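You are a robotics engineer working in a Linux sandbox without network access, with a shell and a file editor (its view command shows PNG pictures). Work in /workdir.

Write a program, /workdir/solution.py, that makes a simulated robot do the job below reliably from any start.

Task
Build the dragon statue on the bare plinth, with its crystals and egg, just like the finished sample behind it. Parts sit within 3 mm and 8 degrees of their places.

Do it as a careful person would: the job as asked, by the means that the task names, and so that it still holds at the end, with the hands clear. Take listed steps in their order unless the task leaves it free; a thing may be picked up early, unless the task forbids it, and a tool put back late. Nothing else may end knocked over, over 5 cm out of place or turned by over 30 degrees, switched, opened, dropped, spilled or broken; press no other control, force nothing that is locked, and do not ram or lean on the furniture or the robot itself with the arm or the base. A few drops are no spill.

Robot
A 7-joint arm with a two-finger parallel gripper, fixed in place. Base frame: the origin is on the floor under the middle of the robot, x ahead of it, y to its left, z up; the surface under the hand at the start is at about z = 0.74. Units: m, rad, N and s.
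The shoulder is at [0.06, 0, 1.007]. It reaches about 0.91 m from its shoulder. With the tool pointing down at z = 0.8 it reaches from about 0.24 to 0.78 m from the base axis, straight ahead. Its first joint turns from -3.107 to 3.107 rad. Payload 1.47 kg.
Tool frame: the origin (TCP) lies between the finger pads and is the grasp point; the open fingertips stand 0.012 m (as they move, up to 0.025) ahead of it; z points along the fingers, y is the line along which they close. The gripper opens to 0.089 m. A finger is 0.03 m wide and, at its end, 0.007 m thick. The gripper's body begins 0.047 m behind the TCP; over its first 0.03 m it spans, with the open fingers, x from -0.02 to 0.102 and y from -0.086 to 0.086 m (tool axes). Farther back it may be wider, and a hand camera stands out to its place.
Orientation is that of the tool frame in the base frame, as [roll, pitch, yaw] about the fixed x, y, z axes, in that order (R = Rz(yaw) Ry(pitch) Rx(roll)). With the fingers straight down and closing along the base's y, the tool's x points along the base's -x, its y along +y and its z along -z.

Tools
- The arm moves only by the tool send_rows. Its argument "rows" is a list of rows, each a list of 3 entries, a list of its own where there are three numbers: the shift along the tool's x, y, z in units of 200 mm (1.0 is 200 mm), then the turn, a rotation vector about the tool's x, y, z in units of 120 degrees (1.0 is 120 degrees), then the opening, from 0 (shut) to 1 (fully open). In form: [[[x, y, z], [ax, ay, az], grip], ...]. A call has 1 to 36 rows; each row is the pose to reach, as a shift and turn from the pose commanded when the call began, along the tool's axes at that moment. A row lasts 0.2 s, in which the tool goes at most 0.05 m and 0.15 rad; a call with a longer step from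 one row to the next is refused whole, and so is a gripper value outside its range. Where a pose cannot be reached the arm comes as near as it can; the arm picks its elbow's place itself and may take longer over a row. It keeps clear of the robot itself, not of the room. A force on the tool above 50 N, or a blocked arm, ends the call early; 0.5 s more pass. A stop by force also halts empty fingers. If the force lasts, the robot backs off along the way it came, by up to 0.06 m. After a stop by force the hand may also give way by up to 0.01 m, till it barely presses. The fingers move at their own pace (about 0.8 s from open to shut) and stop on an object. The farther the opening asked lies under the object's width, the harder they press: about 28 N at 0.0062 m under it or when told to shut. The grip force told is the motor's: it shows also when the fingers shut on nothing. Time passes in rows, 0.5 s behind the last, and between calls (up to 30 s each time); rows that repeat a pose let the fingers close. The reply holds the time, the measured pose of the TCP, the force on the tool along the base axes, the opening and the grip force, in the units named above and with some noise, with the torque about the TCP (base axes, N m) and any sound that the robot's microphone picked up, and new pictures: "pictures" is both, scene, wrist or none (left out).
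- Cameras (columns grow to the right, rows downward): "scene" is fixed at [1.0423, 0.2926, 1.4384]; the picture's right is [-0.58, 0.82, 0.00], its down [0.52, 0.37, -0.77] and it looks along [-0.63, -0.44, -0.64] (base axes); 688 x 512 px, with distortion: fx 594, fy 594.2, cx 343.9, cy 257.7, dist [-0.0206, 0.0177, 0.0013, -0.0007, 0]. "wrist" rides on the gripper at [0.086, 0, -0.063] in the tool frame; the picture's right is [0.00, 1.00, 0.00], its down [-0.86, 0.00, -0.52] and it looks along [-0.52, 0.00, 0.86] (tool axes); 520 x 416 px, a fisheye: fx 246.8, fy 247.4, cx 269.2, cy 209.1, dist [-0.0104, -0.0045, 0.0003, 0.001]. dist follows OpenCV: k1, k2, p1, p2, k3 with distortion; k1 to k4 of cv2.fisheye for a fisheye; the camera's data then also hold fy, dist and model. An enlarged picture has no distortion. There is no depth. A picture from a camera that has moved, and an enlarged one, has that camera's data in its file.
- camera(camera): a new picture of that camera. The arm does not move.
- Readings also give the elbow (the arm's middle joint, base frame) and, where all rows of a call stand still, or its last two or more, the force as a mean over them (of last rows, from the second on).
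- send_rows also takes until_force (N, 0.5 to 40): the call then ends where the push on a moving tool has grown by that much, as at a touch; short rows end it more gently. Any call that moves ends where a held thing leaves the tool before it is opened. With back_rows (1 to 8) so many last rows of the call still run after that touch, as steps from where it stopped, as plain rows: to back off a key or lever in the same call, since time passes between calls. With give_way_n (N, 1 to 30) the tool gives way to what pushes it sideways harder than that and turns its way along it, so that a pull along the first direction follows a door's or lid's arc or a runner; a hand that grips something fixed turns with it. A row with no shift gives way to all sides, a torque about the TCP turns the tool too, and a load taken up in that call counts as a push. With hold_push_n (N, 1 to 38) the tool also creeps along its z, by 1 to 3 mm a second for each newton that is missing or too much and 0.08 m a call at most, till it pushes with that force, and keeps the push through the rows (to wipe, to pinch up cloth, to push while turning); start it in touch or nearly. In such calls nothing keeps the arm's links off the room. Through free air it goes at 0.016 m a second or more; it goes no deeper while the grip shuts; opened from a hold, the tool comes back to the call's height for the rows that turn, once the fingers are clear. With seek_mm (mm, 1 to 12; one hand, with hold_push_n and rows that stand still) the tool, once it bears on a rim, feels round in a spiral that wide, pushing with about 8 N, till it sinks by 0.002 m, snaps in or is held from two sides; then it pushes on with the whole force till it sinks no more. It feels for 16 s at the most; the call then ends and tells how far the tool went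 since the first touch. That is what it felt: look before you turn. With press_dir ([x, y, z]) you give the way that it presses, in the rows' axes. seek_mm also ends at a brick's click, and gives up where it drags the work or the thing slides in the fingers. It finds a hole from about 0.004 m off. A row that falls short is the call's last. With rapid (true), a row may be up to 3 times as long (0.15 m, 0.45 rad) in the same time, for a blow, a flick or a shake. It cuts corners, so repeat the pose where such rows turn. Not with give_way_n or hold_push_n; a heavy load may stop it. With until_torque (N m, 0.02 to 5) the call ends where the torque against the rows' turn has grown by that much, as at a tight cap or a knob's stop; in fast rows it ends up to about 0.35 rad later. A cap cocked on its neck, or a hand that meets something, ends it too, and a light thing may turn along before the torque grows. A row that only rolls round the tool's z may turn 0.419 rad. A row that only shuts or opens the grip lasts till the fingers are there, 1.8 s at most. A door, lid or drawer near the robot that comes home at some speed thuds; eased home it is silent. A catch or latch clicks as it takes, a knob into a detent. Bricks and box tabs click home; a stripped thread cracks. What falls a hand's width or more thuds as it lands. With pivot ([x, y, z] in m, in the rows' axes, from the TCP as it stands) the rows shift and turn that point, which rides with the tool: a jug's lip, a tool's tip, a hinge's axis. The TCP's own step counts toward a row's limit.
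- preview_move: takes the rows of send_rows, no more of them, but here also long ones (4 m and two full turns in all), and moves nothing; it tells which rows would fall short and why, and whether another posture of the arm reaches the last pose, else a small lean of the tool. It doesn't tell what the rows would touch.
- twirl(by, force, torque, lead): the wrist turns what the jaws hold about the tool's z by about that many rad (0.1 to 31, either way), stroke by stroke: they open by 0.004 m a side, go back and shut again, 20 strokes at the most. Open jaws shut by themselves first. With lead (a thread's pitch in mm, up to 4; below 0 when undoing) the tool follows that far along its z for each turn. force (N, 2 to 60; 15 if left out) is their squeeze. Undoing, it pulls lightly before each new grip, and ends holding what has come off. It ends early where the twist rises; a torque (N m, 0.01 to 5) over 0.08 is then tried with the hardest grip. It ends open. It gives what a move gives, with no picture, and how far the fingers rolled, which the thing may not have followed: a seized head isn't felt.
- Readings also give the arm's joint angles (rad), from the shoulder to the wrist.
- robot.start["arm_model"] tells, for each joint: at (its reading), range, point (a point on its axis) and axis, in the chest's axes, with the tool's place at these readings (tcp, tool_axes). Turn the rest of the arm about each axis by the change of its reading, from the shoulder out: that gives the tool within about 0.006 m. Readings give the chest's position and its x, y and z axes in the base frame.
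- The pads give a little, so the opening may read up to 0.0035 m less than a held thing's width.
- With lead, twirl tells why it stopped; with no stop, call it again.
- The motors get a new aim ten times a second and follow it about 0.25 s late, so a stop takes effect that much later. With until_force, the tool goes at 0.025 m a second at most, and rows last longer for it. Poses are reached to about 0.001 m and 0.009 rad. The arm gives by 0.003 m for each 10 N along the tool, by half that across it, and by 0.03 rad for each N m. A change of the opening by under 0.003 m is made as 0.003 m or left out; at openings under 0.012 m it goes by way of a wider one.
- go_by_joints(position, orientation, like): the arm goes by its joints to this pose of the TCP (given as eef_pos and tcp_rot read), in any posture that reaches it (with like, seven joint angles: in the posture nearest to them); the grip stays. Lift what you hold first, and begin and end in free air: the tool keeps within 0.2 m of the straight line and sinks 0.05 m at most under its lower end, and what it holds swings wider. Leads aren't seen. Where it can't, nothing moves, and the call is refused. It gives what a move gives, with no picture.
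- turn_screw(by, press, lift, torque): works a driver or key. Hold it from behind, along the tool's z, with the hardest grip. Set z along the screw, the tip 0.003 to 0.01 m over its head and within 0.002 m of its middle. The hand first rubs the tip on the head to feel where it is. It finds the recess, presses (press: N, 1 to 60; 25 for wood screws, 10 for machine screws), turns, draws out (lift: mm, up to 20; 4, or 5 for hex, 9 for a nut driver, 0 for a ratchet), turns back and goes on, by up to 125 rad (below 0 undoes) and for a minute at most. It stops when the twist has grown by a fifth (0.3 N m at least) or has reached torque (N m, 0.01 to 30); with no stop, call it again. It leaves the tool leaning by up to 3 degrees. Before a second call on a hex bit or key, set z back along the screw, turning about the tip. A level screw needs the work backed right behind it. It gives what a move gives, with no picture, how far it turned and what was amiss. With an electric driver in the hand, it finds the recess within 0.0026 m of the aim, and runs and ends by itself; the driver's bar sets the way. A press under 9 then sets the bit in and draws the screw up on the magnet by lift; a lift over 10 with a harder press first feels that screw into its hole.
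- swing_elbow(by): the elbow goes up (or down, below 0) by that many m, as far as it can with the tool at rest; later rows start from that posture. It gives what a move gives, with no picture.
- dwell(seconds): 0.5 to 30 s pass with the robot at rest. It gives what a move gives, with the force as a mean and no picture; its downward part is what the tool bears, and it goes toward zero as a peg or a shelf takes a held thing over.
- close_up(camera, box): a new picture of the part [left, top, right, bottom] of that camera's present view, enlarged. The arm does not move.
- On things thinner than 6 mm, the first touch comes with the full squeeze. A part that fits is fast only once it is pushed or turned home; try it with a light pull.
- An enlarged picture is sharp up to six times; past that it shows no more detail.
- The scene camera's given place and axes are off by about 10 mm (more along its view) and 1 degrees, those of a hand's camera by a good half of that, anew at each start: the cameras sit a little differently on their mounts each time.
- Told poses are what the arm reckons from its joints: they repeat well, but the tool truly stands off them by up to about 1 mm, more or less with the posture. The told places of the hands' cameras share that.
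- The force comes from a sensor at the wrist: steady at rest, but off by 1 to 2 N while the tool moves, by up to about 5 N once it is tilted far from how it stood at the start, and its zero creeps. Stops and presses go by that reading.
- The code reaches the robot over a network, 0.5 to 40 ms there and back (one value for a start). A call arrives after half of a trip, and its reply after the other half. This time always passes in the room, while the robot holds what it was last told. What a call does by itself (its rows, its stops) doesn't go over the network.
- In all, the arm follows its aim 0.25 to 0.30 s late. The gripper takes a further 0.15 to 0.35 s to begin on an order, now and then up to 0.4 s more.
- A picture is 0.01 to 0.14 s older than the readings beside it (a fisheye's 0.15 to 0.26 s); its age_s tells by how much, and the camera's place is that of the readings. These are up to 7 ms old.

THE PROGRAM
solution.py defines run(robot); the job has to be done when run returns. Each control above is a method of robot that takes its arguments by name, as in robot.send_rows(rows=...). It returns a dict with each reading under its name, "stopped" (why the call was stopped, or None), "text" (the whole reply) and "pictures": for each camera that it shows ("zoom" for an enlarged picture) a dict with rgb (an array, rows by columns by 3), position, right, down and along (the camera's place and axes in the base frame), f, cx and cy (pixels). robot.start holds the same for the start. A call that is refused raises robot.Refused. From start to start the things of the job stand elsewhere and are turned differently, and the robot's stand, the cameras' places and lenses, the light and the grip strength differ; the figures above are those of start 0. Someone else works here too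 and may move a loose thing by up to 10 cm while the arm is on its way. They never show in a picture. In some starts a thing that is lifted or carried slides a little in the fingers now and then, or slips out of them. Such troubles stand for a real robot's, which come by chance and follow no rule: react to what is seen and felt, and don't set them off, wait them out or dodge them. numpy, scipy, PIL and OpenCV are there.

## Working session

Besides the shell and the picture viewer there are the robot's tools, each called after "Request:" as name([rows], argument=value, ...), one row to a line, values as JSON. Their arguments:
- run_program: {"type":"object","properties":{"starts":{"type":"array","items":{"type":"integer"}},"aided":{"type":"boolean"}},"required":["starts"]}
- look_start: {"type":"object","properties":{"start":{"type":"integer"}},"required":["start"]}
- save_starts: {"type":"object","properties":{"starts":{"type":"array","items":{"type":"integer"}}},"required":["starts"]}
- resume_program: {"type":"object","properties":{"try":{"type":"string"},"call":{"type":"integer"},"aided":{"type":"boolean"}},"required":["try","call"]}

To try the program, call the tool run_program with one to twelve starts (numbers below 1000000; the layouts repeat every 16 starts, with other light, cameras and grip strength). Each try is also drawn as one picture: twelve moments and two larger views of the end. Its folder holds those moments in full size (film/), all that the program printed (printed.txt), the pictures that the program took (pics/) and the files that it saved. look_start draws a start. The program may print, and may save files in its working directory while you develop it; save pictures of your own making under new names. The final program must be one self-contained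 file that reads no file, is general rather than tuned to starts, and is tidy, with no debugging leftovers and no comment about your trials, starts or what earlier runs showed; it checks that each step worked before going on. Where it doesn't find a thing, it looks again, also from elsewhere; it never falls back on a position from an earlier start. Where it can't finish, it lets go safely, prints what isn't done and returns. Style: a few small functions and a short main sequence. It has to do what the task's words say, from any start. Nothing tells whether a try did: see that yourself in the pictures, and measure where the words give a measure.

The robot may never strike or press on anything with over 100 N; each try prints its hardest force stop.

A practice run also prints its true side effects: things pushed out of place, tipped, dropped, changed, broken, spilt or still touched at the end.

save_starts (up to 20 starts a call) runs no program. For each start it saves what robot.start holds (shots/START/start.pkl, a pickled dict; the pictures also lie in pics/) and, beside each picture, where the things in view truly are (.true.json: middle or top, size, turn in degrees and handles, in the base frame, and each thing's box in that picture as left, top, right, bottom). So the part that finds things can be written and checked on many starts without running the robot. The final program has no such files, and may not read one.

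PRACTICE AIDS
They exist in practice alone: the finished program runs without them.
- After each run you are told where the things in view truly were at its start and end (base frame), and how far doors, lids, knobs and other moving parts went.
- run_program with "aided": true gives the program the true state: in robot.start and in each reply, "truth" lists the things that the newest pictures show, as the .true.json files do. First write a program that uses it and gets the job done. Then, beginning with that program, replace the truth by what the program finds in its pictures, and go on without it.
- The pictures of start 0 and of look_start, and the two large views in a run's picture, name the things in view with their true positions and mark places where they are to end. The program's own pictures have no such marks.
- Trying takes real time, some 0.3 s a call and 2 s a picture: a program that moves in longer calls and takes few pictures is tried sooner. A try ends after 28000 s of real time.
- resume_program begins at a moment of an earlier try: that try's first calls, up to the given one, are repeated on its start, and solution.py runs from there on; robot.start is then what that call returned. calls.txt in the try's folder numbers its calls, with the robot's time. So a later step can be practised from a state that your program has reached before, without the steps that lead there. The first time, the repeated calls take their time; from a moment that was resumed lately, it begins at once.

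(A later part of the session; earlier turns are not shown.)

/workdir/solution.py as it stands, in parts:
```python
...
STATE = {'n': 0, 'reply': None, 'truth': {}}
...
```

```bash
cd /workdir && cat src/h_plan.py src/i_hand.py src/j_job.py
```

```text
# ---------------------------------------------------------------- choosing a grasp and a place

PAD = np.array([15, 18.5]) * MM
PICK_PLAY, RELEASE_PLAY = 13 * MM, 8 * MM
DICE = np.random.default_rng(0)


@dataclass
class Grasp:
    """The tool's pose in the part's frame, the part's width between the pads, and how unsure the hold is."""
    tool: np.ndarray
    width: float
    risk: float = 0


@dataclass
class Place:
    """A pose in which to let go of a part, the height of the ground under it, and how awkward it is to go on from there."""
    name: str
    pose: np.ndarray
    ground: float
    cost: float = 0


def squeeze(points, spots):
    """Closes the pads on points given in the tool's axes, with their middles at each of the spots (x, z).

    Returns for both pads how far out they stop and where they touch, and how much the width changes if they are 3 mm off."""
    x, y, z = points.T
    beyond, out = np.maximum(abs(x - spots[:, :1]) - PAD[0], abs(z - spots[:, 1:]) - PAD[1]), np.array([[y], [-y]])
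    inner, stops, outer = (np.where(beyond < margin, out, -1).max(2) for margin in (-3 * MM, 0, 3 * MM))
    weights = (beyond < 0) * np.exp(out / MM) + 1e-99
    return stops, weights @ points / weights.sum(2, keepdims=True), (outer - inner).sum(0)


def proper_grasps(part):
    """Grasps of the upright part from above, with the fingertips clear of what it stands on."""
    grasps = []
    for yaw in part.grip_yaw + np.arange(0, 360, 90 if part.symmetry == 4 else 180) * DEG:
        for tilt in np.arange(-35, 36, 2.5) * DEG:
            pads = hand(np.array(part.grip) * MM, yaw, tilt)
            pads = at_height(pads, max(pads[2, 3], PAD @ [abs(np.sin(tilt)), np.cos(tilt)] + 3 * MM))
            width = 2 * squeeze(apply(inv(pads), part.surface), np.zeros((1, 2)))[0].max()
            grasps.append(Grasp(pads @ pose((PAD[1] - fingertip(width)) * UP), width))
    return grasps


def loose_grasps(part, T, coarse=1):
    """Grasps of a part that lies anyhow: the pads close level on two opposite sides, near its centre of mass."""
    surface, centre = apply(T, part.surface[::1 + len(part.surface) // 800]), apply(T, part.centre_of_mass)
    heights, spread = apply(T, part.corners)[:, 2] - centre[2], min(part.radius + 10 * MM, 50 * MM)
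    low, pitch = heights.min() + 1.5 * MM, coarse * max(4 * MM, np.ptp(heights) / 12)
    corners = lattice((-spread, low), (spread, max(heights.max() - 6 * MM, low)), pitch).reshape(-1, 2)
    grasps = []
    for yaw in np.arctan2(T[1, 2], T[0, 2]) + np.arange(0, 180, 10 * coarse) * DEG:
        for tilt in np.arange(-54, 55, 9) * DEG:
            axes, sin, cos = hand(centre, yaw, tilt), np.sin(tilt), np.cos(tilt)
            spots = (corners + [0, PAD @ [abs(sin), cos]]) @ [[cos, sin], [sin, -cos]]
            stops, touch, wedge = squeeze(apply(inv(axes), surface), spots)
            widths = stops.sum(0)
            skew = norm((touch[0] - touch[1])[:, ::2], axis=1) / np.maximum(widths, MM)
            risks = 10 * skew + (wedge + norm(touch.mean(0), axis=1) / 10 + widths / 8) / (2 * MM)
            for k in np.flatnonzero((risks < 10) & (widths > 6 * MM) & (widths < MAX_OPENING - PICK_PLAY)):
                tool = inv(T) @ axes @ pose([spots[k, 0], (stops[0, k] - stops[1, k]) / 2, spots[k, 1] + PAD[1] - fingertip(widths[k])])
                grasps += [Grasp(tool * flip, widths[k], risks[k]) for flip in (1, [-1, -1, 1, 1])]
    return grasps + edge_grasps(part, T)


def edge_grasps(part, T):
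    """Grasps of a wing that lies flat: from its arm to the hollow of the opposite rim, with the corners of the pads."""
    plane = T @ upright((0, 0, 0), part.grip_yaw)
    if "wing" not in part.name or abs(plane[2, 1]) < 0.95:
        return []
    ends = apply(plane, np.array(WING_SPAN) * MM)
    (x, y, _), width, grasps = ends[1] - ends[0], norm((ends[1] - ends[0])[:2]), []
    low = max(apply(T, part.corners)[:, 2].min() + 1.5 * MM, ends[:, 2].min() - 5 * MM)
    for yaw in np.arctan2(x, -y) + np.array([0, np.pi]):
        for tilt in np.arange(-54, 55, 3) * DEG:
            corner = hand([*ends.mean(0)[:2], low], yaw, tilt)
            grasps.append(Grasp(inv(T) @ corner @ pose((PAD[0] * np.sign(tilt), 0, -fingertip(width))), width, 5))
    return grasps


def strain(T):
    """How awkward poses of the tool are for the arm; infinite where they can't be had."""
    lean, roll = np.arccos(np.clip(-T[..., 2, 2], -1, 1)), abs(roll_of(T))
    possible = (lean < MAX_LEAN) & (roll < MAX_ROLL + 0.2) & (spare_reach(shifted(T, 0.04 * UP)) > 0)
    return np.where(possible, 4 * lean + 0.15 * roll + 10 * np.maximum(roll - MAX_ROLL, 0), np.inf)


def efforts(others, grasps, places, play):
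    """How awkward each grasp is at each place; infinite where the arm can't get there or a finger would meet the ground."""
    tools, widths = np.reshape([grasp.tool for grasp in grasps], (-1, 4, 4)), np.array([grasp.width for grasp in grasps])
    costs = np.full((len(places), len(grasps)), np.inf)
    for row, place in zip(costs, places):
        T = place.pose @ tools
        lowest = T[:, 2, 3] + fingertip(widths) * T[:, 2, 2] - PAD[0] * abs(T[:, 2, 0]) - (widths / 2 + 13 * MM) * abs(T[:, 2, 1])
        high = lowest > place.ground + 1 * MM
        row[high] = place.cost + strain(T[high])
        row[row < np.inf] += 6 * ~others.open_to(T[row < np.inf], widths[row < np.inf] + play)
    return costs


def outlook(others, grasps, starts, places):
    """For each start, how awkward it is at best to get the part from there to one of the places."""
    onward = efforts(others, grasps, places, RELEASE_PLAY).min(0, initial=np.inf) + [grasp.risk for grasp in grasps]
    best = np.argsort(onward)[:1500]
    return (efforts(others, [grasps[k] for k in best], starts, PICK_PLAY) + onward[best]).min(1, initial=40)


def crowding(others, part, T, grasp, play):
    """How tight it is for the hand on its way to and from the part at T; infinite where it would touch something."""
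    opening, own, tight = min(grasp.width + play, MAX_OPENING), apply(T, part.surface), 0
    for rise in (0, 0.02, 0.04, 0.07, 0.1):
        tool = within_reach(shifted(T @ grasp.tool, rise * UP))
        gaps = np.array([hand_clearance(tool, opening, points) for points in (others.things, own)]) / MM
        if gaps.min() < 0.5 or (rise < 0.03 and others.clearance(tool, opening) < 0.5 * MM):
            return np.inf
        tight = max(tight, *([10, 4] - gaps))
    return tight


def best_move(others, part, start, places, grasps):
    """The best grasp and place, or None; there is no start if the part is in the hand already."""
    costs = efforts(others, grasps, places, RELEASE_PLAY) + [grasp.risk for grasp in grasps]
    if start is not None:
        costs += efforts(others, grasps, [Place("start", start, others.floor)], PICK_PLAY)
    axes, best, choice = np.reshape([grasp.tool[:3, :3] for grasp in grasps], (-1, 9)), np.inf, None
    for _ in range(300):
        if costs.min(initial=np.inf) >= best:
            break
        i, k = np.unravel_index(costs.argmin(), costs.shape)
        at_start = 0 if start is None else crowding(others, part, start, grasps[k], PICK_PLAY)
        at_end = 0 if at_start == np.inf else crowding(others, part, places[i].pose, grasps[k], RELEASE_PLAY)
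        if costs[i, k] + max(at_start, at_end) < best:
            best, choice = costs[i, k] + max(at_start, at_end), (grasps[k], places[i])
        alike = axes @ axes[k] > 2.999
        costs[:, alike] += min(at_start, 2)
        costs[i, alike] += min(at_end, 2)
        costs[i if at_start < np.inf else slice(None), k] = np.inf
    return choice


def sockets(name, seats, costs, part):
    """Places with the peg in a socket, all the way or far enough to stay there."""
    return [Place(name, shifted(seat, rise * MM * UP), seat[2, 3], cost + rise / 2)
            for seat, cost in zip(seats, costs) for rise in np.arange(0, part.peg_length - 5.5, 2)]


def goal_places(scene, part):
    """The part's own socket, between where it should be and where the part under it was seen."""
    seat = scene.home(part)
    if part.parent in scene.poses:
        seen = halfway(seat, scene.poses[part.parent] @ pose(np.array(part.socket) * MM))
        seat = upright([*seen[:2, 3], seat[2, 3]], heading(seen))
    return sockets("goal", quarter_turns(seat, part.symmetry), [0, 20, 20, 20], part)


def stand_places(scene, part):
    seats = quarter_turns(scene.blocks[part.name][0]) if part.name in scene.blocks else []
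    costs = outlook(scene, proper_grasps(part), [Place("stand", T, T[2, 3]) for T in seats], goal_places(scene, part))
    return sockets("stand", seats, costs - costs.min(initial=np.inf), part)


def free_spots(scene, count):
    """Random points on the board that are away from its edges and from the parts."""
    board, box = scene.blocks["board"]
    spots = apply(board, DICE.uniform(-1, 1, (count, 3)) * (box[0, 1] - [0.055, 0.055, 0]))
    return spots[cKDTree(scene.things[:, :2]).query(spots[:, :2])[0] > 0.05]


def settle(scene, part, poses):
    """Where the part comes to rest when it is lowered in these poses and let go."""
    points = np.vstack([part.corners[ConvexHull(part.corners).vertices[::3]], part.surface[::1 + len(part.surface) // 400]])
    for step in np.linspace(0.12, 0, 150):
        room = scene.headroom(poses, points)
        poses = shifted(poses, -room.min(1)[:, None] * UP)
        foot = (poses @ pose(points[room.argmin(1)]))[:, :3, 3]
        lever = unit(poses[:, :3] @ [*part.centre_of_mass, 1] - foot)
        poses = pose(foot, step * np.cross(UP, lever)) @ shifted(poses, -foot)
    return poses


def resting_places(scene, part):
    """Places where the part stays, flat on the board or propped on a block, with its top more or less toward the robot."""
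    spots = free_spots(scene, 1500)
    turns = Rotation.from_euler("ZYZ", DICE.uniform([120, 50, 0], [240, 100, 360], (len(spots), 3)), degrees=True)
    poses = settle(scene, part, pose(spots, turns.as_rotvec()) @ pose(-part.centre_of_mass))
    nudged = settle(scene, part, poses @ pose(*DICE.normal(0, [[[2 * MM]], [[4 * DEG]]], (2, len(poses), 3))))
    clouds, places = cKDTree(scene.things), []
    for T, other in zip(poses, nudged):
        points = apply(T, part.surface[::5])
        if apart(T, other)[1] < 8 * DEG and points[:, 2].min() > spots[0, 2] - 3 * MM and clouds.query(points)[0].min() > 0.015:
            places.append(Place("board", T, spots[0, 2]))
    return places


def board_places(scene, part, grasps):
    """Places to lay the part down with one of the grasps, so that it can be taken better."""
    places, onward = resting_places(scene, part), stand_places(scene, part) + goal_places(scene, part)
    some = [grasps[k] for k in DICE.permutation(len(grasps))[:600]]
    promise = efforts(scene, some, places, RELEASE_PLAY).min(1, initial=np.inf) / 3 + [4 * tilt_of(place.pose) for place in places]
    chosen = [places[k] for k in np.argsort(promise + DICE.uniform(0, 3, len(places)))[:50]]
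    return [replace(place, cost=outlook(scene, loose_grasps(part, place.pose, coarse=2), [place], onward)[0]) for place in chosen]


def plan(others, part, start, grasps, failed=()):
    """A grasp and a place that bring the part nearer to its goal, or None. A part held anyhow goes back on its stand first."""
    for name in ("goal", "stand", "board") if all(grasp.risk == 0 for grasp in grasps) else ("stand", "goal", "board"):
        if failed.count(name) < 2:
            places = board_places(others, part, grasps) if name == "board" else (goal_places if name == "goal" else stand_places)(others, part)
            if choice := best_move(others, part, start, places, grasps):
                return choice
    return None


# ---------------------------------------------------------------- picking and putting

HOVER = 0.05
GIVE = np.array([0.15, 0.15, 0.25]) * MM
PROBES = [(0, 0), (2.5, 0), (-2.5, 0), (0, 2.5), (0, -2.5)]


def holding(arm):
    return arm.width == 0 and arm.opening > 3 * MM


def relieve(arm, free):
    """Gives way to the force that has come on top of `free`."""
    arm.rest()
    arm.move(shifted(arm.aim, (arm.force - free) * GIVE))


def release(arm):
    arm.grip(max(arm.opening + RELEASE_PLAY, arm.width))
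    arm.move(shifted(arm.aim, 0.09 * UP), step=0.015)


def pick(arm, scene, part, grasp):
    """Closes the fingers on the part; tells whether they hold what they should."""
    tool = scene.poses[part.name] @ grasp.tool
    arm.width = min(grasp.width + PICK_PLAY, MAX_OPENING)
    if arm.travel(shifted(tool, HOVER * UP), scene) or arm.move(tool, until_force=6):
        return False
    arm.trim(tool)
    free = arm.force
    arm.grip(0)
    relieve(arm, free)
    return holding(arm) and abs(arm.opening - grasp.width) < 8 * MM


def carry(arm, others, part, grasp, tool):
    return arm.travel(tool, others, apply(inv(grasp.tool), part.surface[::7]))


def stage(arm, others, load):
    """Poses of the tool, one roll after another, in which the room camera sees the load against a plain ground."""
    view, size, roll = arm.room_camera.photograph(), norm(load, axis=1).max(), roll_of(arm.aim)
    busy = ((colour_map(view, others) > 0) | (tint(view.rgb, "gold") > 0.15)).astype(np.float32)
    rolls = np.clip(roll, -1.3, 1.3) + np.radians([75, 25, -25, -75]) * np.copysign(1, roll)
    spots, options = apply(others.plinth, lattice((-0.2, -0.12, size), (0.2, 0.04, size + 0.2), 0.04).reshape(-1, 3)), []
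    for spot in spots[others.tree.query(spots)[0] > size + 0.015]:
        sight = unit(view.eye - spot)
        lean = np.clip(np.arcsin(sight[2]) - 25 * DEG, 0, 28 * DEG) * unit(np.cross(-UP, sight))
        poses = [pose(spot, lean) @ hand((0, 0, 0), bearing(pose(spot)) - roll) for roll in rolls]
        ground = cv2.remap(busy, view.project(np.array([apply(T, load) for T in poses])), None, cv2.INTER_NEAREST, borderValue=2)
        options.append((ground.mean() + norm(spot - others.plinth[:3, 3]) / 2 + 10 * max(0.01 - spare_reach(poses[0]), 0), poses))
    options.sort(key=lambda option: option[0])
    return next((poses for _, poses in options if all(others.clearance(T, arm.opening, load) > 0.025 for T in poses)), [])


def fit_in_hand(part, grasp, pictures, others):
    """Fits the held part to the pictures: near where it should be, or else however it can have slid and swung."""
    pads, expected = pose((fingertip(grasp.width) - PAD[1]) * UP), inv(grasp.tool)
    slack = (5, 0.5, 8, 2, 10, 2) if grasp.risk == 0 else (5, 2, 8, 8, 10, 8)
    near = fit(part, expected, pictures, others, slack, pads, (6, 4, 2.5, 1.5, 1.5), held=True)
    if near.share > CERTAIN:
        return near
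    x, z, swing = lattice((-16, -8, -90), (16, 28, 90), (4, 4, 6)).reshape(-1, 3).T[..., None]
    moves = pads @ pose((x * [1, 0, 0] + z * UP) * MM, swing * [0, DEG, 0]) @ inv(pads)
    far = wide_fit(part, moves @ expected, pictures, others, slack=np.multiply(slack, 1.5), frame=pads, held=True)
    return far if far.score > 1.2 * near.score else near


def see_in_hand(arm, others, part, grasp):
    """The grasp as the room camera sees it, for the part may have slid or swung between the pads; None if it has slipped out."""
    load, best = apply(inv(grasp.tool), part.surface[::7]), Fit(inv(grasp.tool))
    for _ in range(2):
        pictures = [arm.room_camera.photograph(T[:3, 3], norm(load, axis=1).max() + 0.02)
                    for T in stage(arm, others, load) if holding(arm) and not arm.travel(T, others, load)]
        if not holding(arm):
            return None
        if len(pictures) > 1:
            best = max(best, fit_in_hand(part, grasp, pictures, others), key=lambda result: result.share)
        if best.share > CERTAIN:
            break
    if best.share < SURE:
        return grasp
    distance, angle = apart(best.pose, inv(grasp.tool))
    unmoved = distance < 3 * MM and angle < 4 * DEG and grasp.risk == 0
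    return Grasp(inv(halfway(best.pose, inv(grasp.tool)) if unmoved else best.pose), arm.opening, grasp.risk)


def sink(arm, seat, free):
    """Lowers the peg, giving way to side forces, till it goes no deeper; returns how far it stays above its seat."""
    before = np.inf
    while holding(arm):
        arm.move(at_height(arm.aim, seat[2, 3] - 8 * MM), step=1 * MM, until_force=3)
        if not 0.3 * MM < before - arm.tcp[2, 3] or arm.tcp[2, 3] < seat[2, 3] - 5 * MM:
            break
        before = arm.tcp[2, 3]
        arm.move(shifted(arm.aim, -2 * MM * UP))
        relieve(arm, free)
    return arm.tcp[2, 3] - seat[2, 3]


def plug_in(arm, part, grasp, place):
    """Feels the peg into the socket and presses it home lightly; tells whether it went in."""
    seat, length = at_height(place.pose, place.ground) @ grasp.tool, part.peg_length * MM
    for x, y in PROBES:
        above = shifted(seat, apply(upright((0, 0, 0), yaw_of(seat)), [x * MM, y * MM, length + 5 * MM]))
        if arm.move(above, step=0.01, until_force=5):
            break
        arm.trim(above)
        free = arm.force
        left = sink(arm, seat, free)
        for twist in (4, -8, 13, -18):
            if length - 5 * MM < left < length - 1.5 * MM:
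                axis = pose((arm.aim @ inv(grasp.tool))[:3, 3])
                arm.move(axis @ upright((0, 0, 0), twist * DEG) @ inv(axis) @ arm.aim)
                left = sink(arm, seat, free)
        if not holding(arm) or not -5 * MM < left < length + 3 * MM:
            break
        if left < length - 5 * MM:
            arm.move(shifted(arm.aim, -0.012 * UP), step=1 * MM, until_force=8)
            relieve(arm, free)
            return holding(arm)
        arm.move(at_height(arm.aim, seat[2, 3] + length + 5 * MM), step=5 * MM)
    return False


def set_down(arm):
    """Lowers what the hand holds till it touches."""
    arm.move(at_height(arm.aim, TABLE + 0.015), step=4 * MM, until_force=3)
    return holding(arm)


def lay_aside(arm, others, part, grasp):
    """Lays what the hand holds on the board, as far from other things as can be."""
    spots = free_spots(others, 300)
    carry(arm, others, part, grasp, hand(spots[others.tree.query(spots)[0].argmax()] + 0.15 * UP, 0))
    set_down(arm)


def put(arm, others, part, grasp, place):
    """Puts the held part in the place, or else in the next best one; returns its pose there, or None if that isn't known."""
    failed = []
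    while holding(arm) and (grasp := see_in_hand(arm, others, part, grasp)):
        if place.name != "board" or "board" in failed or not best_move(others, part, None, [place], [grasp]):
            if not (choice := plan(others, part, None, [grasp], failed)):
                return lay_aside(arm, others, part, grasp)
            place = choice[1]
        if not carry(arm, others, part, grasp, shifted(place.pose @ grasp.tool, HOVER * UP)):
            if place.name == "board":
                return arm.tcp @ inv(grasp.tool) if set_down(arm) else None
            if plug_in(arm, part, grasp, place):
                return at_height(place.pose, place.ground)
        failed.append(place.name)
    return None


def move(arm, scene, part):
    """Moves the part a step nearer to its goal; returns the scene as it then should be."""
    others, T = scene.without(part.name), squared(scene, part, scene.poses[part.name])
    if not (choice := plan(others, part, T, proper_grasps(part) if tilt_of(T) < 25 * DEG else loose_grasps(part, T))):
        raise Trouble(f"there is no way to take the {part.name}")
    if pick(arm, others.with_part(part.name, T), part, choice[0]):
        arm.move(shifted(arm.aim, 0.025 * UP), step=7 * MM)
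        T = put(arm, others, part, *choice)
    release(arm)
    return others if T is None else others.with_part(part.name, T)


# ---------------------------------------------------------------- the job

MOVES = 8


def install(arm, scene, part):
    """Looks at the part and moves it, till it is seen in its place; returns the scene as last seen."""
    try:
        for done in range(MOVES + 1):
            scene = find(arm, scene, part)
            if done and not (scene.seated(part) and apart(scene.home(part), scene.poses[part.name])[0] < 2.5 * MM):
                scene = follow_plinth(arm, scene)
            if scene.seated(part) or part.name not in scene.poses or done == MOVES:
                break
            scene = move(arm, scene, part)
    except Trouble as trouble:
        print(trouble)
    return scene


def inspect(arm, scene):
    """The names of the parts that are not seen in their places; a part that carries another one is judged by that."""
    seated = [part for part in KIT.values() if scene.seated(part)]
    points = np.vstack([scene.plinth[:3, 3], *(apply(scene.poses[part.name], part.surface) for part in seated)])
    pictures, good = look_at(arm, scene, points, 8), [part.parent for part in seated]
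    for part in seated:
        result = fit(part, scene.poses[part.name], pictures, scene.without(part.name), slack=(3, 3, 3, 3, 3, 2), reaches=(4, 2.5, 1.5))
        good += [part.name] if result.share > 0.35 and scene.with_part(part.name, result.pose).seated(part) else []
    return [name for name in KIT if name not in good]


def build(arm):
    """Plugs in each part, inspects the statue and mends what is amiss; returns the names of the parts that are not in place."""
    scene, amiss = refine_plinth(arm, survey(arm, find_plinth(arm))), list(KIT)
    calibrate_room_camera(arm, scene)
    for _ in range(3):
        for part in (KIT[name] for name in amiss):
            if part.parent == "plinth" or scene.seated(KIT[part.parent]):
                scene = install(arm, scene, part)
        if not (amiss := inspect(arm, scene)):
            break
    return [name for name in amiss if not scene.seated(KIT[name])]


def run(robot):
    arm = Arm(robot)
    try:
        amiss = build(arm)
        print("Not in place: " + ", ".join(amiss) if amiss else "The statue is built.")
    except (Trouble, robot.Refused) as trouble:
        print("The statue is not finished:", trouble)
    if holding(arm):
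        set_down(arm)
        release(arm)
    arm.move(at_height(arm.aim, max(arm.aim[2, 3], TABLE + STATUE_HEIGHT + 0.13)))
```

```bash
cd /workdir && cat dev/build.py dev/hooks.py dev/ex13.py dev/ex15.py dev/sumy.py dev/lib.py
```

```text
"""build.py [extra dev files...]  -> solution.py"""
import sys,glob
s=''.join(open(f).read() for f in sorted(glob.glob('/workdir/src/*.py'))).rstrip()+'\n'
for f in sys.argv[1:]: s+='\n\n'+open(f).read()
open('/workdir/solution.py','w').write(s); compile(s,'solution.py','exec'); print(len(s.split('\n')),'lines')
import pickle, builtins, time, traceback
np.set_printoptions(precision=1, suppress=True, linewidth=200)
STATE = {'n': 0, 'reply': None, 'truth': {}}
def log(*a): builtins.print('%6.1f' % STATE.get('t', 0), *a, file=open('log.txt', 'a'))
def tname(n): return {'left wing': 'left dragon wing', 'right wing': 'right dragon wing'}.get(n, n if 'crystal' in n else 'dragon ' + n)
class Spy:
    def __init__(self, robot): self._r = robot
    def __getattr__(self, k):
        v = getattr(self._r, k)
        if k in ('start', 'Refused'): return v
        def call(**kw):
            try: r = v(**kw)
            except self._r.Refused as e: log('      REFUSED', k, {a: np.round(b, 2).tolist() for a, b in kw.items() if a not in ('rows', 'camera')}, 'q', STATE['reply'].get('joint angles'), str(e)[:300]); raise
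            STATE['reply'] = r; STATE['t'] = r.get('t', STATE.get('t', 0)); STATE['calls'] = STATE.get('calls', 0) + 1
            for t in r.get('truth') or []: STATE['truth'][t['name']] = dict(t, t=STATE['t'])
            if r.get('sound'): log('      SOUND', r['sound'])
            if r.get('stopped') and 'as much as was asked' not in r['stopped']: log('      STOP', k, r['stopped'][:150])
            return r
        return call
_photo = Camera.photograph
def photograph(self, centre=None, radius=None):
    p = _photo(self, centre, radius); STATE['n'] += 1; p.n = STATE['n']
    d = dict(p.lens, tcp=p.tcp, opening=p.opening, mount=p.mount, gains=self.gains, truth=STATE['reply'].get('truth'))
    d['rgb'] = cv2.imencode('.png', d['rgb'])[1]
    pickle.dump(d, open('p%03d.pkl' % STATE['n'], 'wb'))
    return p
Camera.photograph = photograph
def spy_on(name, show):
    f = globals()[name]
    def g(*a, **k):
        t = time.process_time(); r = f(*a, **k); s = show(r, *a, **k)
        if s: log(name, s, '(%.1fs)' % (time.process_time() - t))
        return r
    globals()[name] = g
spy_on('calibrate', lambda r, *a: f'{r[0][:3,3]/MM} {heading(r[0])/DEG:.2f} mount {r[1][:3,3]/MM} {turn_of(r[1])/DEG} share {r[2]:.2f}')
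spy_on('match_plinth', lambda r, p, c, span, *a: span > .1 and f'{r[0]:.2f} {r[1][:3,3]/MM} {heading(r[1])/DEG:.1f}')
_send = Arm.send
def send(self, path, **options):
    before = self.aim; stop = _send(self, path, **options)
    if stop == "the arm fell short":
        r = STATE['reply']
        log('      SHORT', 'from', before[:3, 3] / MM, 'roll %.2f' % roll_of(before), 'goal', path[-1][:3, 3] / MM, 'roll %.2f lean' % roll_of(path[-1]), lean_of(path[-1]) / DEG, 'spare %.0f' % (spare_reach(path[-1]) / MM),
            'at', self.tcp[:3, 3] / MM, 'roll %.2f' % roll_of(self.tcp), r['text'][:700].replace('\n', ' | '))
    return stop
Arm.send = send
OFFS = {'tail': (-9.4, 17.6, 19.5), 'egg': (0, 0, 11.6), 'short crystal': (0, 0, 13.9), 'tall crystal': (0, 0, 25), 'body': (2.1, 0, 29.4), 'neck': (2.7, 0, 18.1),
        'right wing': (-36.9, -21.6, 42.7), 'left wing': (-36.9, 22, 42.7), 'head': (5.3, 0, 16.1)}
CAP = 3000
def vs(part, T):
    t = STATE['truth'].get(tname(part.name))
    if T is None: return 'None; truth %s' % (t and (np.array(t['centre']) / MM, t['tilt']),)
    s = f'{T[:3,3]/MM} yaw {heading(T)/DEG:.0f} tilt {tilt_of(T)/DEG:.1f}'
    if t: s += f" | err {(apply(T, np.array(OFFS[part.name]) * MM) - t['centre'])/MM} true yaw {t['yaw']} tilt {t['tilt']} age {STATE['t']-t['t']:.0f}"
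    return s
def plain(r): return dict(floor=r.floor, poses=r.poses, blocks=r.blocks, clutter=r.clutter)
def keep(kind, **d):
    STATE['k'] = STATE.get('k', 0) + 1; pickle.dump(dict(d, t=STATE['t'], n=STATE['n'], call=STATE['calls']), open('k%03d_%s.pkl' % (STATE['k'], kind), 'wb')); return 'k%d' % STATE['k']
spy_on('locate', lambda r, arm, others, part, guess: f'{part.name} {r.share:.2f} {vs(part, r.pose)} p{STATE["n"]}')
spy_on('identify', lambda r, arm, others, part, lump: f'{part.name} {r.share:.2f} {vs(part, r.pose)} p{STATE["n"]} ' + keep('identify', others=plain(others), part=part.name, lump=lump, pose=r.pose))
spy_on('survey', lambda r, *a: ' '.join(f"{n}:{norm(apply(T, np.array(OFFS[n]) * MM) - STATE['truth'][tname(n)]['centre'])/MM:.1f}" if tname(n) in STATE['truth'] else n for n, T in r.poses.items()) + f' clutter {len(r.clutter)}')
def show_plan(r, others, part, start, grasps, failed=()):
    k = '' if all(g.risk == 0 for g in grasps) and r and r[1].name == 'goal' else keep('plan', others=plain(others), part=part.name, start=start, choice=r and (r[0].tool, r[0].width, r[1].pose))
    if not r: return 'NONE %s %s' % (failed, k)
    g, pl = r; a = pl.pose @ g.tool
    s = f'{pl.name} cost {pl.cost:.1f} rise {(pl.pose[2,3]-pl.ground)/MM:.0f} lean {norm(lean_of(a))/DEG:.0f} roll {roll_of(a):.1f} width {g.width/MM:.1f} risk {g.risk:.1f} {failed} {k}'
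    if start is not None: s += f' | pick lean {norm(lean_of(start @ g.tool))/DEG:.0f} roll {roll_of(start @ g.tool):.1f} of {len(grasps)}'
    return s
spy_on('plan', show_plan)
spy_on('pick', lambda r, arm, scene, part, grasp: f'{r} opening {arm.opening/MM:.1f} of {grasp.width/MM:.1f} call {STATE["calls"]}')
def show_fit(r, part, grasp, pictures, others):
    d = r.pose @ grasp.tool; tip = np.array([0, 0, -part.peg_length * MM])
    k = keep('hand', others=plain(others), part=part.name, tool=grasp.tool, width=grasp.width, risk=grasp.risk, pose=r.pose, pictures=[p.n for p in pictures])
    return f'{r.share:.2f} {r.hits} tip {(apply(r.pose, tip) - apply(inv(grasp.tool), tip))/MM} turn {turn_of(d)/DEG} open {pictures[-1].opening/MM:.1f} {vs(part, pictures[-1].tcp @ r.pose)} {k}'
spy_on('fit_in_hand', show_fit)
spy_on('see_in_hand', lambda r, *a: r is None and 'GONE')
_fit = fit
def fit(*a, **k):
    r = _fit(*a, **k)
    if STATE.get('inspect'): log('      inspect', a[0].name, '%.2f' % r.share, vs(a[0], r.pose), 'off', (inv(STATE['inspect'].home(a[0])) @ r.pose)[:3, 3] / MM)
    return r
spy_on('sink', lambda r, *a: '%.1f' % (r / MM))
spy_on('plug_in', lambda r, *a: str(r))
spy_on('set_down', lambda r, *a: str(r))
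spy_on('follow_plinth', lambda r, arm, scene: f'moved {(r.plinth - scene.plinth)[:3,3]/MM} {wrap(heading(r.plinth)-heading(scene.plinth))/DEG:.1f}')
_inspect = inspect
def inspect(arm, scene):
    STATE['inspect'] = scene; r = _inspect(arm, scene); STATE['inspect'] = None; log('INSPECT', r); return r
class Capped(Exception): pass
_find = find
def find(arm, scene, part):
    if STATE['t'] > CAP: raise Capped()
    STATE['part'] = part.name
    return _find(arm, scene, part)
_install = install
def install(arm, scene, part):
    log('====', part.name, 'call', STATE.get('calls')); r = _install(arm, scene, part)
    pickle.dump((plain(r), arm.hand_camera.mount, arm.hand_camera.gains, arm.room_camera.mount, arm.room_camera.gains), open('after_%s.pkl' % part.name.replace(' ', '_'), 'wb'))
    if part.name in r.poses:
        d = inv(r.home(part)) @ r.poses[part.name]; log('  seated', r.seated(part), d[:3, 3] / MM, turn_of(d) / DEG, 'call', STATE['calls'])
    else: log('  LOST')
    return r
_run = run
def run(robot):
    try: _run(Spy(robot))
    except Exception: log(traceback.format_exc())
    log('END')
CAP, MOVES = 4200, 5
INJ = {'todo': None, 'count': 0}
def skip_names(rng): return ['body', 'neck'] if rng.random() < 0.5 else ['neck'] if rng.random() < 0.5 else ['body']
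_pick = pick
def pick(arm, scene, part, grasp):
    if INJ['todo'] is None:
        INJ['rng'] = np.random.default_rng(int(abs(arm.room_camera.first.eye[0]) * 1e5)); skip = skip_names(INJ['rng'])
        INJ['todo'] = [n for n in KIT if n not in skip]
    INJ['loose'] = grasp.risk > 0 and (part, scene.poses[part.name])
    r = _pick(arm, scene, part, grasp); INJ['loose'] = None
    INJ['count'] = int(INJ['rng'].choice([2, 2, 3, 5, 6, 6])) if r and part.name in INJ['todo'] else 0
    if INJ['count']: INJ['todo'].remove(part.name)
    return r
_grip = Arm.grip
def grip(self, width):
    if not INJ.get('loose') or width: return _grip(self, width)
    a = self.room_camera.photograph(self.tcp[:3, 3], 0.06).n; _grip(self, width); f = self.force
    b = self.room_camera.photograph(self.tcp[:3, 3], 0.06).n
    log('   closed p%d p%d opening %.1f force' % (a, b, self.opening / MM), f, vs(*INJ['loose']))
Arm.grip = grip
_send2 = Arm.send
def send(self, path, **options):
    if INJ['count'] and holding(self):
        INJ['count'] -= 1
        if not INJ['count']:
            k = int(INJ['rng'].integers(1, len(path) + 1))
            _send2(self, path[:k], **options)
            self.robot.send_rows(rows=[[[0, 0, 0], [0, 0, 0], min(1, (self.opening + 0.006) / MAX_OPENING)]] * 3)
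            _send2(self, [self.aim]); log('INJECT drop', STATE['part'], self.tcp[:3, 3] / MM, 'opening %.1f' % (self.opening / MM), 'call', STATE['calls'])
            return 'dropped'
    return _send2(self, path, **options)
Arm.send = send
def inspect(arm, scene): return []
"""sumy.py run-glob part[,part]  -> one line per install"""
import sys,glob,re,numpy as np
def vec(s): return np.array(s.split(),float)
for d in sorted(glob.glob('runs/'+sys.argv[1])):
    cur=None; out=[]
    for l in open(d+'/log.txt'):
        w=l.split()
        if len(w)<2: continue
        k=w[1]; e=None
        if k=='====': cur=[d[-3:].strip('t')+' '+' '.join(w[2:-2])+' @'+w[0][:-2]+':']; out.append(cur); continue
        if cur is None: continue
        m=re.search(r'tilt ([\d.]+) \| err \[(.*?)\] true yaw \S+ tilt (\d+)',l)
        bad=m and (np.linalg.norm(vec(m[2]))>4.5 or abs(float(m[1])-float(m[3]))>8)
        sh=re.search(r' (\d\.\d\d) ',l)
        if k in('locate','identify','fit_in_hand'): e={'l':'L','i':'I','f':'H'}[k[0]]+sh[1][1:]+('t%.0f'%float(m[1]) if m and k!='fit_in_hand' and float(m[1])>5 else '')+('!' if bad else '')
        elif k=='plan':
            m=re.search(r'plan (\w+).*?lean (\d+).*?width (\d+).*?risk (\d+)',l); p=re.search(r'pick lean (\d+)',l)
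            e='NONE' if not m else (f'[{m[1]} {p[1]}>{m[2]} w{m[3]} r{m[4]}]' if p and m[4]!='0' else f'[{m[1][0]}]' if p else f'>{m[1][0]}{m[2] if int(m[2])>9 else ""}')
        elif k=='pick': e='P' if w[2]=='True' else 'Px'+w[4]
        elif k=='plug_in': e='in' if w[2]=='True' else 'inX'
        elif k=='set_down': e='down'
        elif k=='INJECT': e='DROP'
        elif k=='see_in_hand': e='GONE'
        elif k in('SHORT','REFUSED'): e=k[:3]
        elif k=='STOP': e='left' if 'left the tool' in l else 'STOP'
        elif k=='seated': e='OK' if w[2]=='True' else 'FAIL'
        elif k in('LOST','Traceback'): e=k
        if e: cur.append(e)
    for c in out:
        if any(n in c[0] for n in sys.argv[2].split(',')) and (len(sys.argv)>3 or len(c)>9 or c[-1]!='OK'):
            s=' '.join(c); print(s.replace('[g] P ','',1) if len(sys.argv)<4 else s)
import pickle,glob,sys,os,time
from types import SimpleNamespace as NS
def src(*names):
    for n in names: exec(compile(open(f'/workdir/src/{n}.py').read(),n,'exec'),globals())
src(*[os.path.basename(f)[:-3] for f in sorted(glob.glob('/workdir/src/*.py'))])
np.set_printoptions(precision=2,suppress=True,linewidth=170)
def load(f): return pickle.load(open(f,'rb'))
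def pic(f,mount=None,gains=None):
    d=load(f); tcp=d['tcp']
    if d['rgb'].ndim<3: d['rgb']=cv2.imdecode(d['rgb'],1)
    if mount is None: mount=d.get('mount')
    if np.shape(tcp)==(3,): T=np.eye(4); T[:3,:3]=d['R']; T[:3,3]=tcp; tcp=T
    p=Picture(d,tcp,d.get('opening',.089),np.eye(4),d.get('gains',1) if gains is None else gains); p.name=f; p.data=d
    if mount is not None: p.mount=mount
    return p
STANDS = {"head": (-20, 180, 90), "tail": (-90, -170, 90), "left wing": (95, 260, 90), "right wing": (50, -170, 90), "egg": (-110, 295, 90),
          "short crystal": (-10, 290, 90), "tall crystal": (-110, -290, 90), "neck": (-10, -270, 180), "body": (-105, 200, 90)}
def stands(plinth):
    B=plinth@upright((0,0,0),-np.pi/2)
    return {n:B@upright(np.array([x,y,-10])*MM,a*DEG) for n,(x,y,a) in STANDS.items()}
SOCK={"tail":("plinth",(-66,-10,0)),"egg":("plinth",(12,46,0)),"short crystal":("plinth",(78,38,0)),"tall crystal":("plinth",(78,-38,0)),"body":("plinth",(0,-10,0)),
      "neck":("body",(21,0,74)),"right wing":("body",(-5,-12,74)),"left wing":("body",(-5,12,74)),"head":("neck",(8,0,50))}
def goals(plinth):
    g={'plinth':plinth}
    for n,(p,s) in SOCK.items(): g[n]=g[p]@pose(np.array(s)*MM)
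    return g
def dataset(name,runs=None):
    """(picture, nominal pose, world) for every modelling view of the part"""
    out=[]; order=list(SOCK)
    for run,(pl,m) in load('/workdir/dev/sets.pkl').items():
        if runs and run[:3] not in runs: continue
        for f in sorted(glob.glob(f'/workdir/runs/{run}/{name.replace(" ","")}*.pkl')):
            w=stands(pl)
            if run.startswith('012'):
                g=goals(pl)
                for n in order[:order.index(name)+('_g' in f)]: w[n]=g[n]
            out.append((pic(f,m),w[name],scene_of(w,pl)))
    return out
def gridview(p,T,a,b,ra,rb,off=0,px=6):
    A,B=np.meshgrid(np.arange(ra[0],ra[1],1/px),np.arange(rb[1],rb[0],-1/px)); a,b=np.array(a,float),np.array(b,float)
    im=np.nan_to_num(p.sample(apply(T,(A[...,None]*a+B[...,None]*b+off*np.cross(a,b))*MM))); im=(255*(im/255)**.7).astype(np.uint8)[...,::-1].copy(); g=im.copy()
    for v in range(-200,200,10):
        x=int(round((v-ra[0])*px)); y=int(round((rb[1]-v)*px))
        cv2.line(g,(x,0),(x,9999),(255,255,0) if v else (255,255,255),1); cv2.line(g,(0,y),(9999,y),(255,255,0) if v else (255,255,255),1)
    im=cv2.addWeighted(im,.75,g,.25,0)
    for v in range(-200,200,10):
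        cv2.putText(im,str(v),(int((v-ra[0])*px)+1,im.shape[0]-3),0,.35,(0,255,255),1); cv2.putText(im,str(v),(1,int((rb[1]-v)*px)-2),0,.35,(0,255,255),1)
    d=apply(inv(T),p.camera[:3,3])*1000; cv2.putText(im,'%s cam %d %d %d'%(p.name.split('/')[-1][:-4],*d),(25,12),0,.4,(255,255,255),1)
    return im
def tile(ims,cols,out):
    H=max(i.shape[0] for i in ims); W=max(i.shape[1] for i in ims)
    ims=[np.pad(i,((0,H-i.shape[0]),(0,W-i.shape[1]),(0,0))) for i in ims]
    while len(ims)%cols: ims.append(ims[0]*0)
    cv2.imwrite(out,np.vstack([np.hstack(ims[r:r+cols]) for r in range(0,len(ims),cols)]))
def pickview(name,tag): return [d for d in dataset(name) if d[0].name.endswith(tag+'.pkl')][0][:2]
X,Y,Z=np.eye(3)

def scene_of(w,pl=None,seated=None):
    blocks={n:block_under(T,STAND_SIZE) for n,T in w.items() if abs(T[2,3]-.774)<.004}
    if pl is not None: blocks['plinth']=block_under(pl,PLINTH_SIZE); blocks['board']=block_under(pl@pose((0,.02,-.028)),BOARD_SIZE)
    return Scene(.74,dict(w),blocks,np.zeros((0,3)))

def inhand(runs='017'):
    for run in sorted(glob.glob(f'/workdir/runs/{runs}*')):
        if not os.path.exists(run+'/rec.pkl'): continue
        for name,r in load(run+'/rec.pkl').items():
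            r=NS(**r); r.run=run; r.name=name; r.part=KIT[name]; r.scene=Scene(.74,r.others[0],r.others[1] if isinstance(r.others[1],dict) else dict(enumerate(r.others[1])),np.zeros((0,3)))
            r.pic=lambda k,r=r: pic(f'{r.run}/p{getattr(r,k):03d}.pkl')
            yield r
def tname(n): return {'left wing': 'left dragon wing', 'right wing': 'right dragon wing'}.get(n, n if 'crystal' in n else 'dragon ' + n)
def truth_in(p,name): return ([t for t in p.data['truth'] if t['name']==tname(name)]+[None])[0]
def show_pic(p,size=500):
    im=(255*(np.clip(p.rgb,0,255)/255)**.65).astype(np.uint8)[...,::-1].copy(); k=size/max(im.shape)
    return cv2.resize(im,None,fx=k,fy=k,interpolation=cv2.INTER_AREA if k<1 else cv2.INTER_CUBIC),k
def dots(im,u,col):
    for x,y in u: cv2.circle(im,(int(x*8),int(y*8)),7,col,-1,cv2.LINE_AA,3)
OFFS = {'tail': (-9.4, 17.6, 19.5), 'egg': (0, 0, 11.6), 'short crystal': (0, 0, 13.9), 'tall crystal': (0, 0, 25), 'body': (2.1, 0, 29.4), 'neck': (2.7, 0, 18.1),
        'right wing': (-36.9, -21.6, 42.7), 'left wing': (-36.9, 22, 42.7), 'head': (5.3, 0, 16.1)}
def tname(n): return {'left wing': 'left dragon wing', 'right wing': 'right dragon wing'}.get(n, n if 'crystal' in n else 'dragon ' + n)
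def truth_of(p,name):
    return next((t for t in p.data.get('truth') or [] if t['name']==tname(name)),None)
def P(R,n,**k): return pic(f'/workdir/runs/{R}/p{n:03d}.pkl',**k)
def overlay(p,part,T,scene,W=300):
    im=(255*(np.clip(p.rgb,0,255)/255)**.7).astype(np.uint8)[...,::-1].copy()
    u=p.project(apply(T,part.corners)); c=(u.min(0)+u.max(0))/2; h=np.ptp(u,axis=0).max()*.65; s=W/(2*h)
    im=cv2.warpAffine(im,np.array([[s,0,W/2-s*c[0]],[0,s,W/2-s*c[1]]]),(W,W),flags=cv2.INTER_CUBIC)
    for points,across,colour in contours(part,T,p,scene,1.5*MM):
        if len(points):
            found,clear=find_edges(p,points,across,1.5*MM,colour); ok=clear&(norm(found-points,axis=1)<.9*MM)
            for q,o in zip((p.project(points)-c)*s+W/2,ok): cv2.circle(im,(int(q[0]),int(q[1])),1,(0,255,0) if o else (255,255,0),-1)
    return im
```

```bash
cd /workdir && python3 dev/build.py && rm -rf dev/src_ctx8a && cp -r src dev/src_ctx8a && grep -c "STATE\|pickle" solution.py
```

```text
1528 lines
0
```

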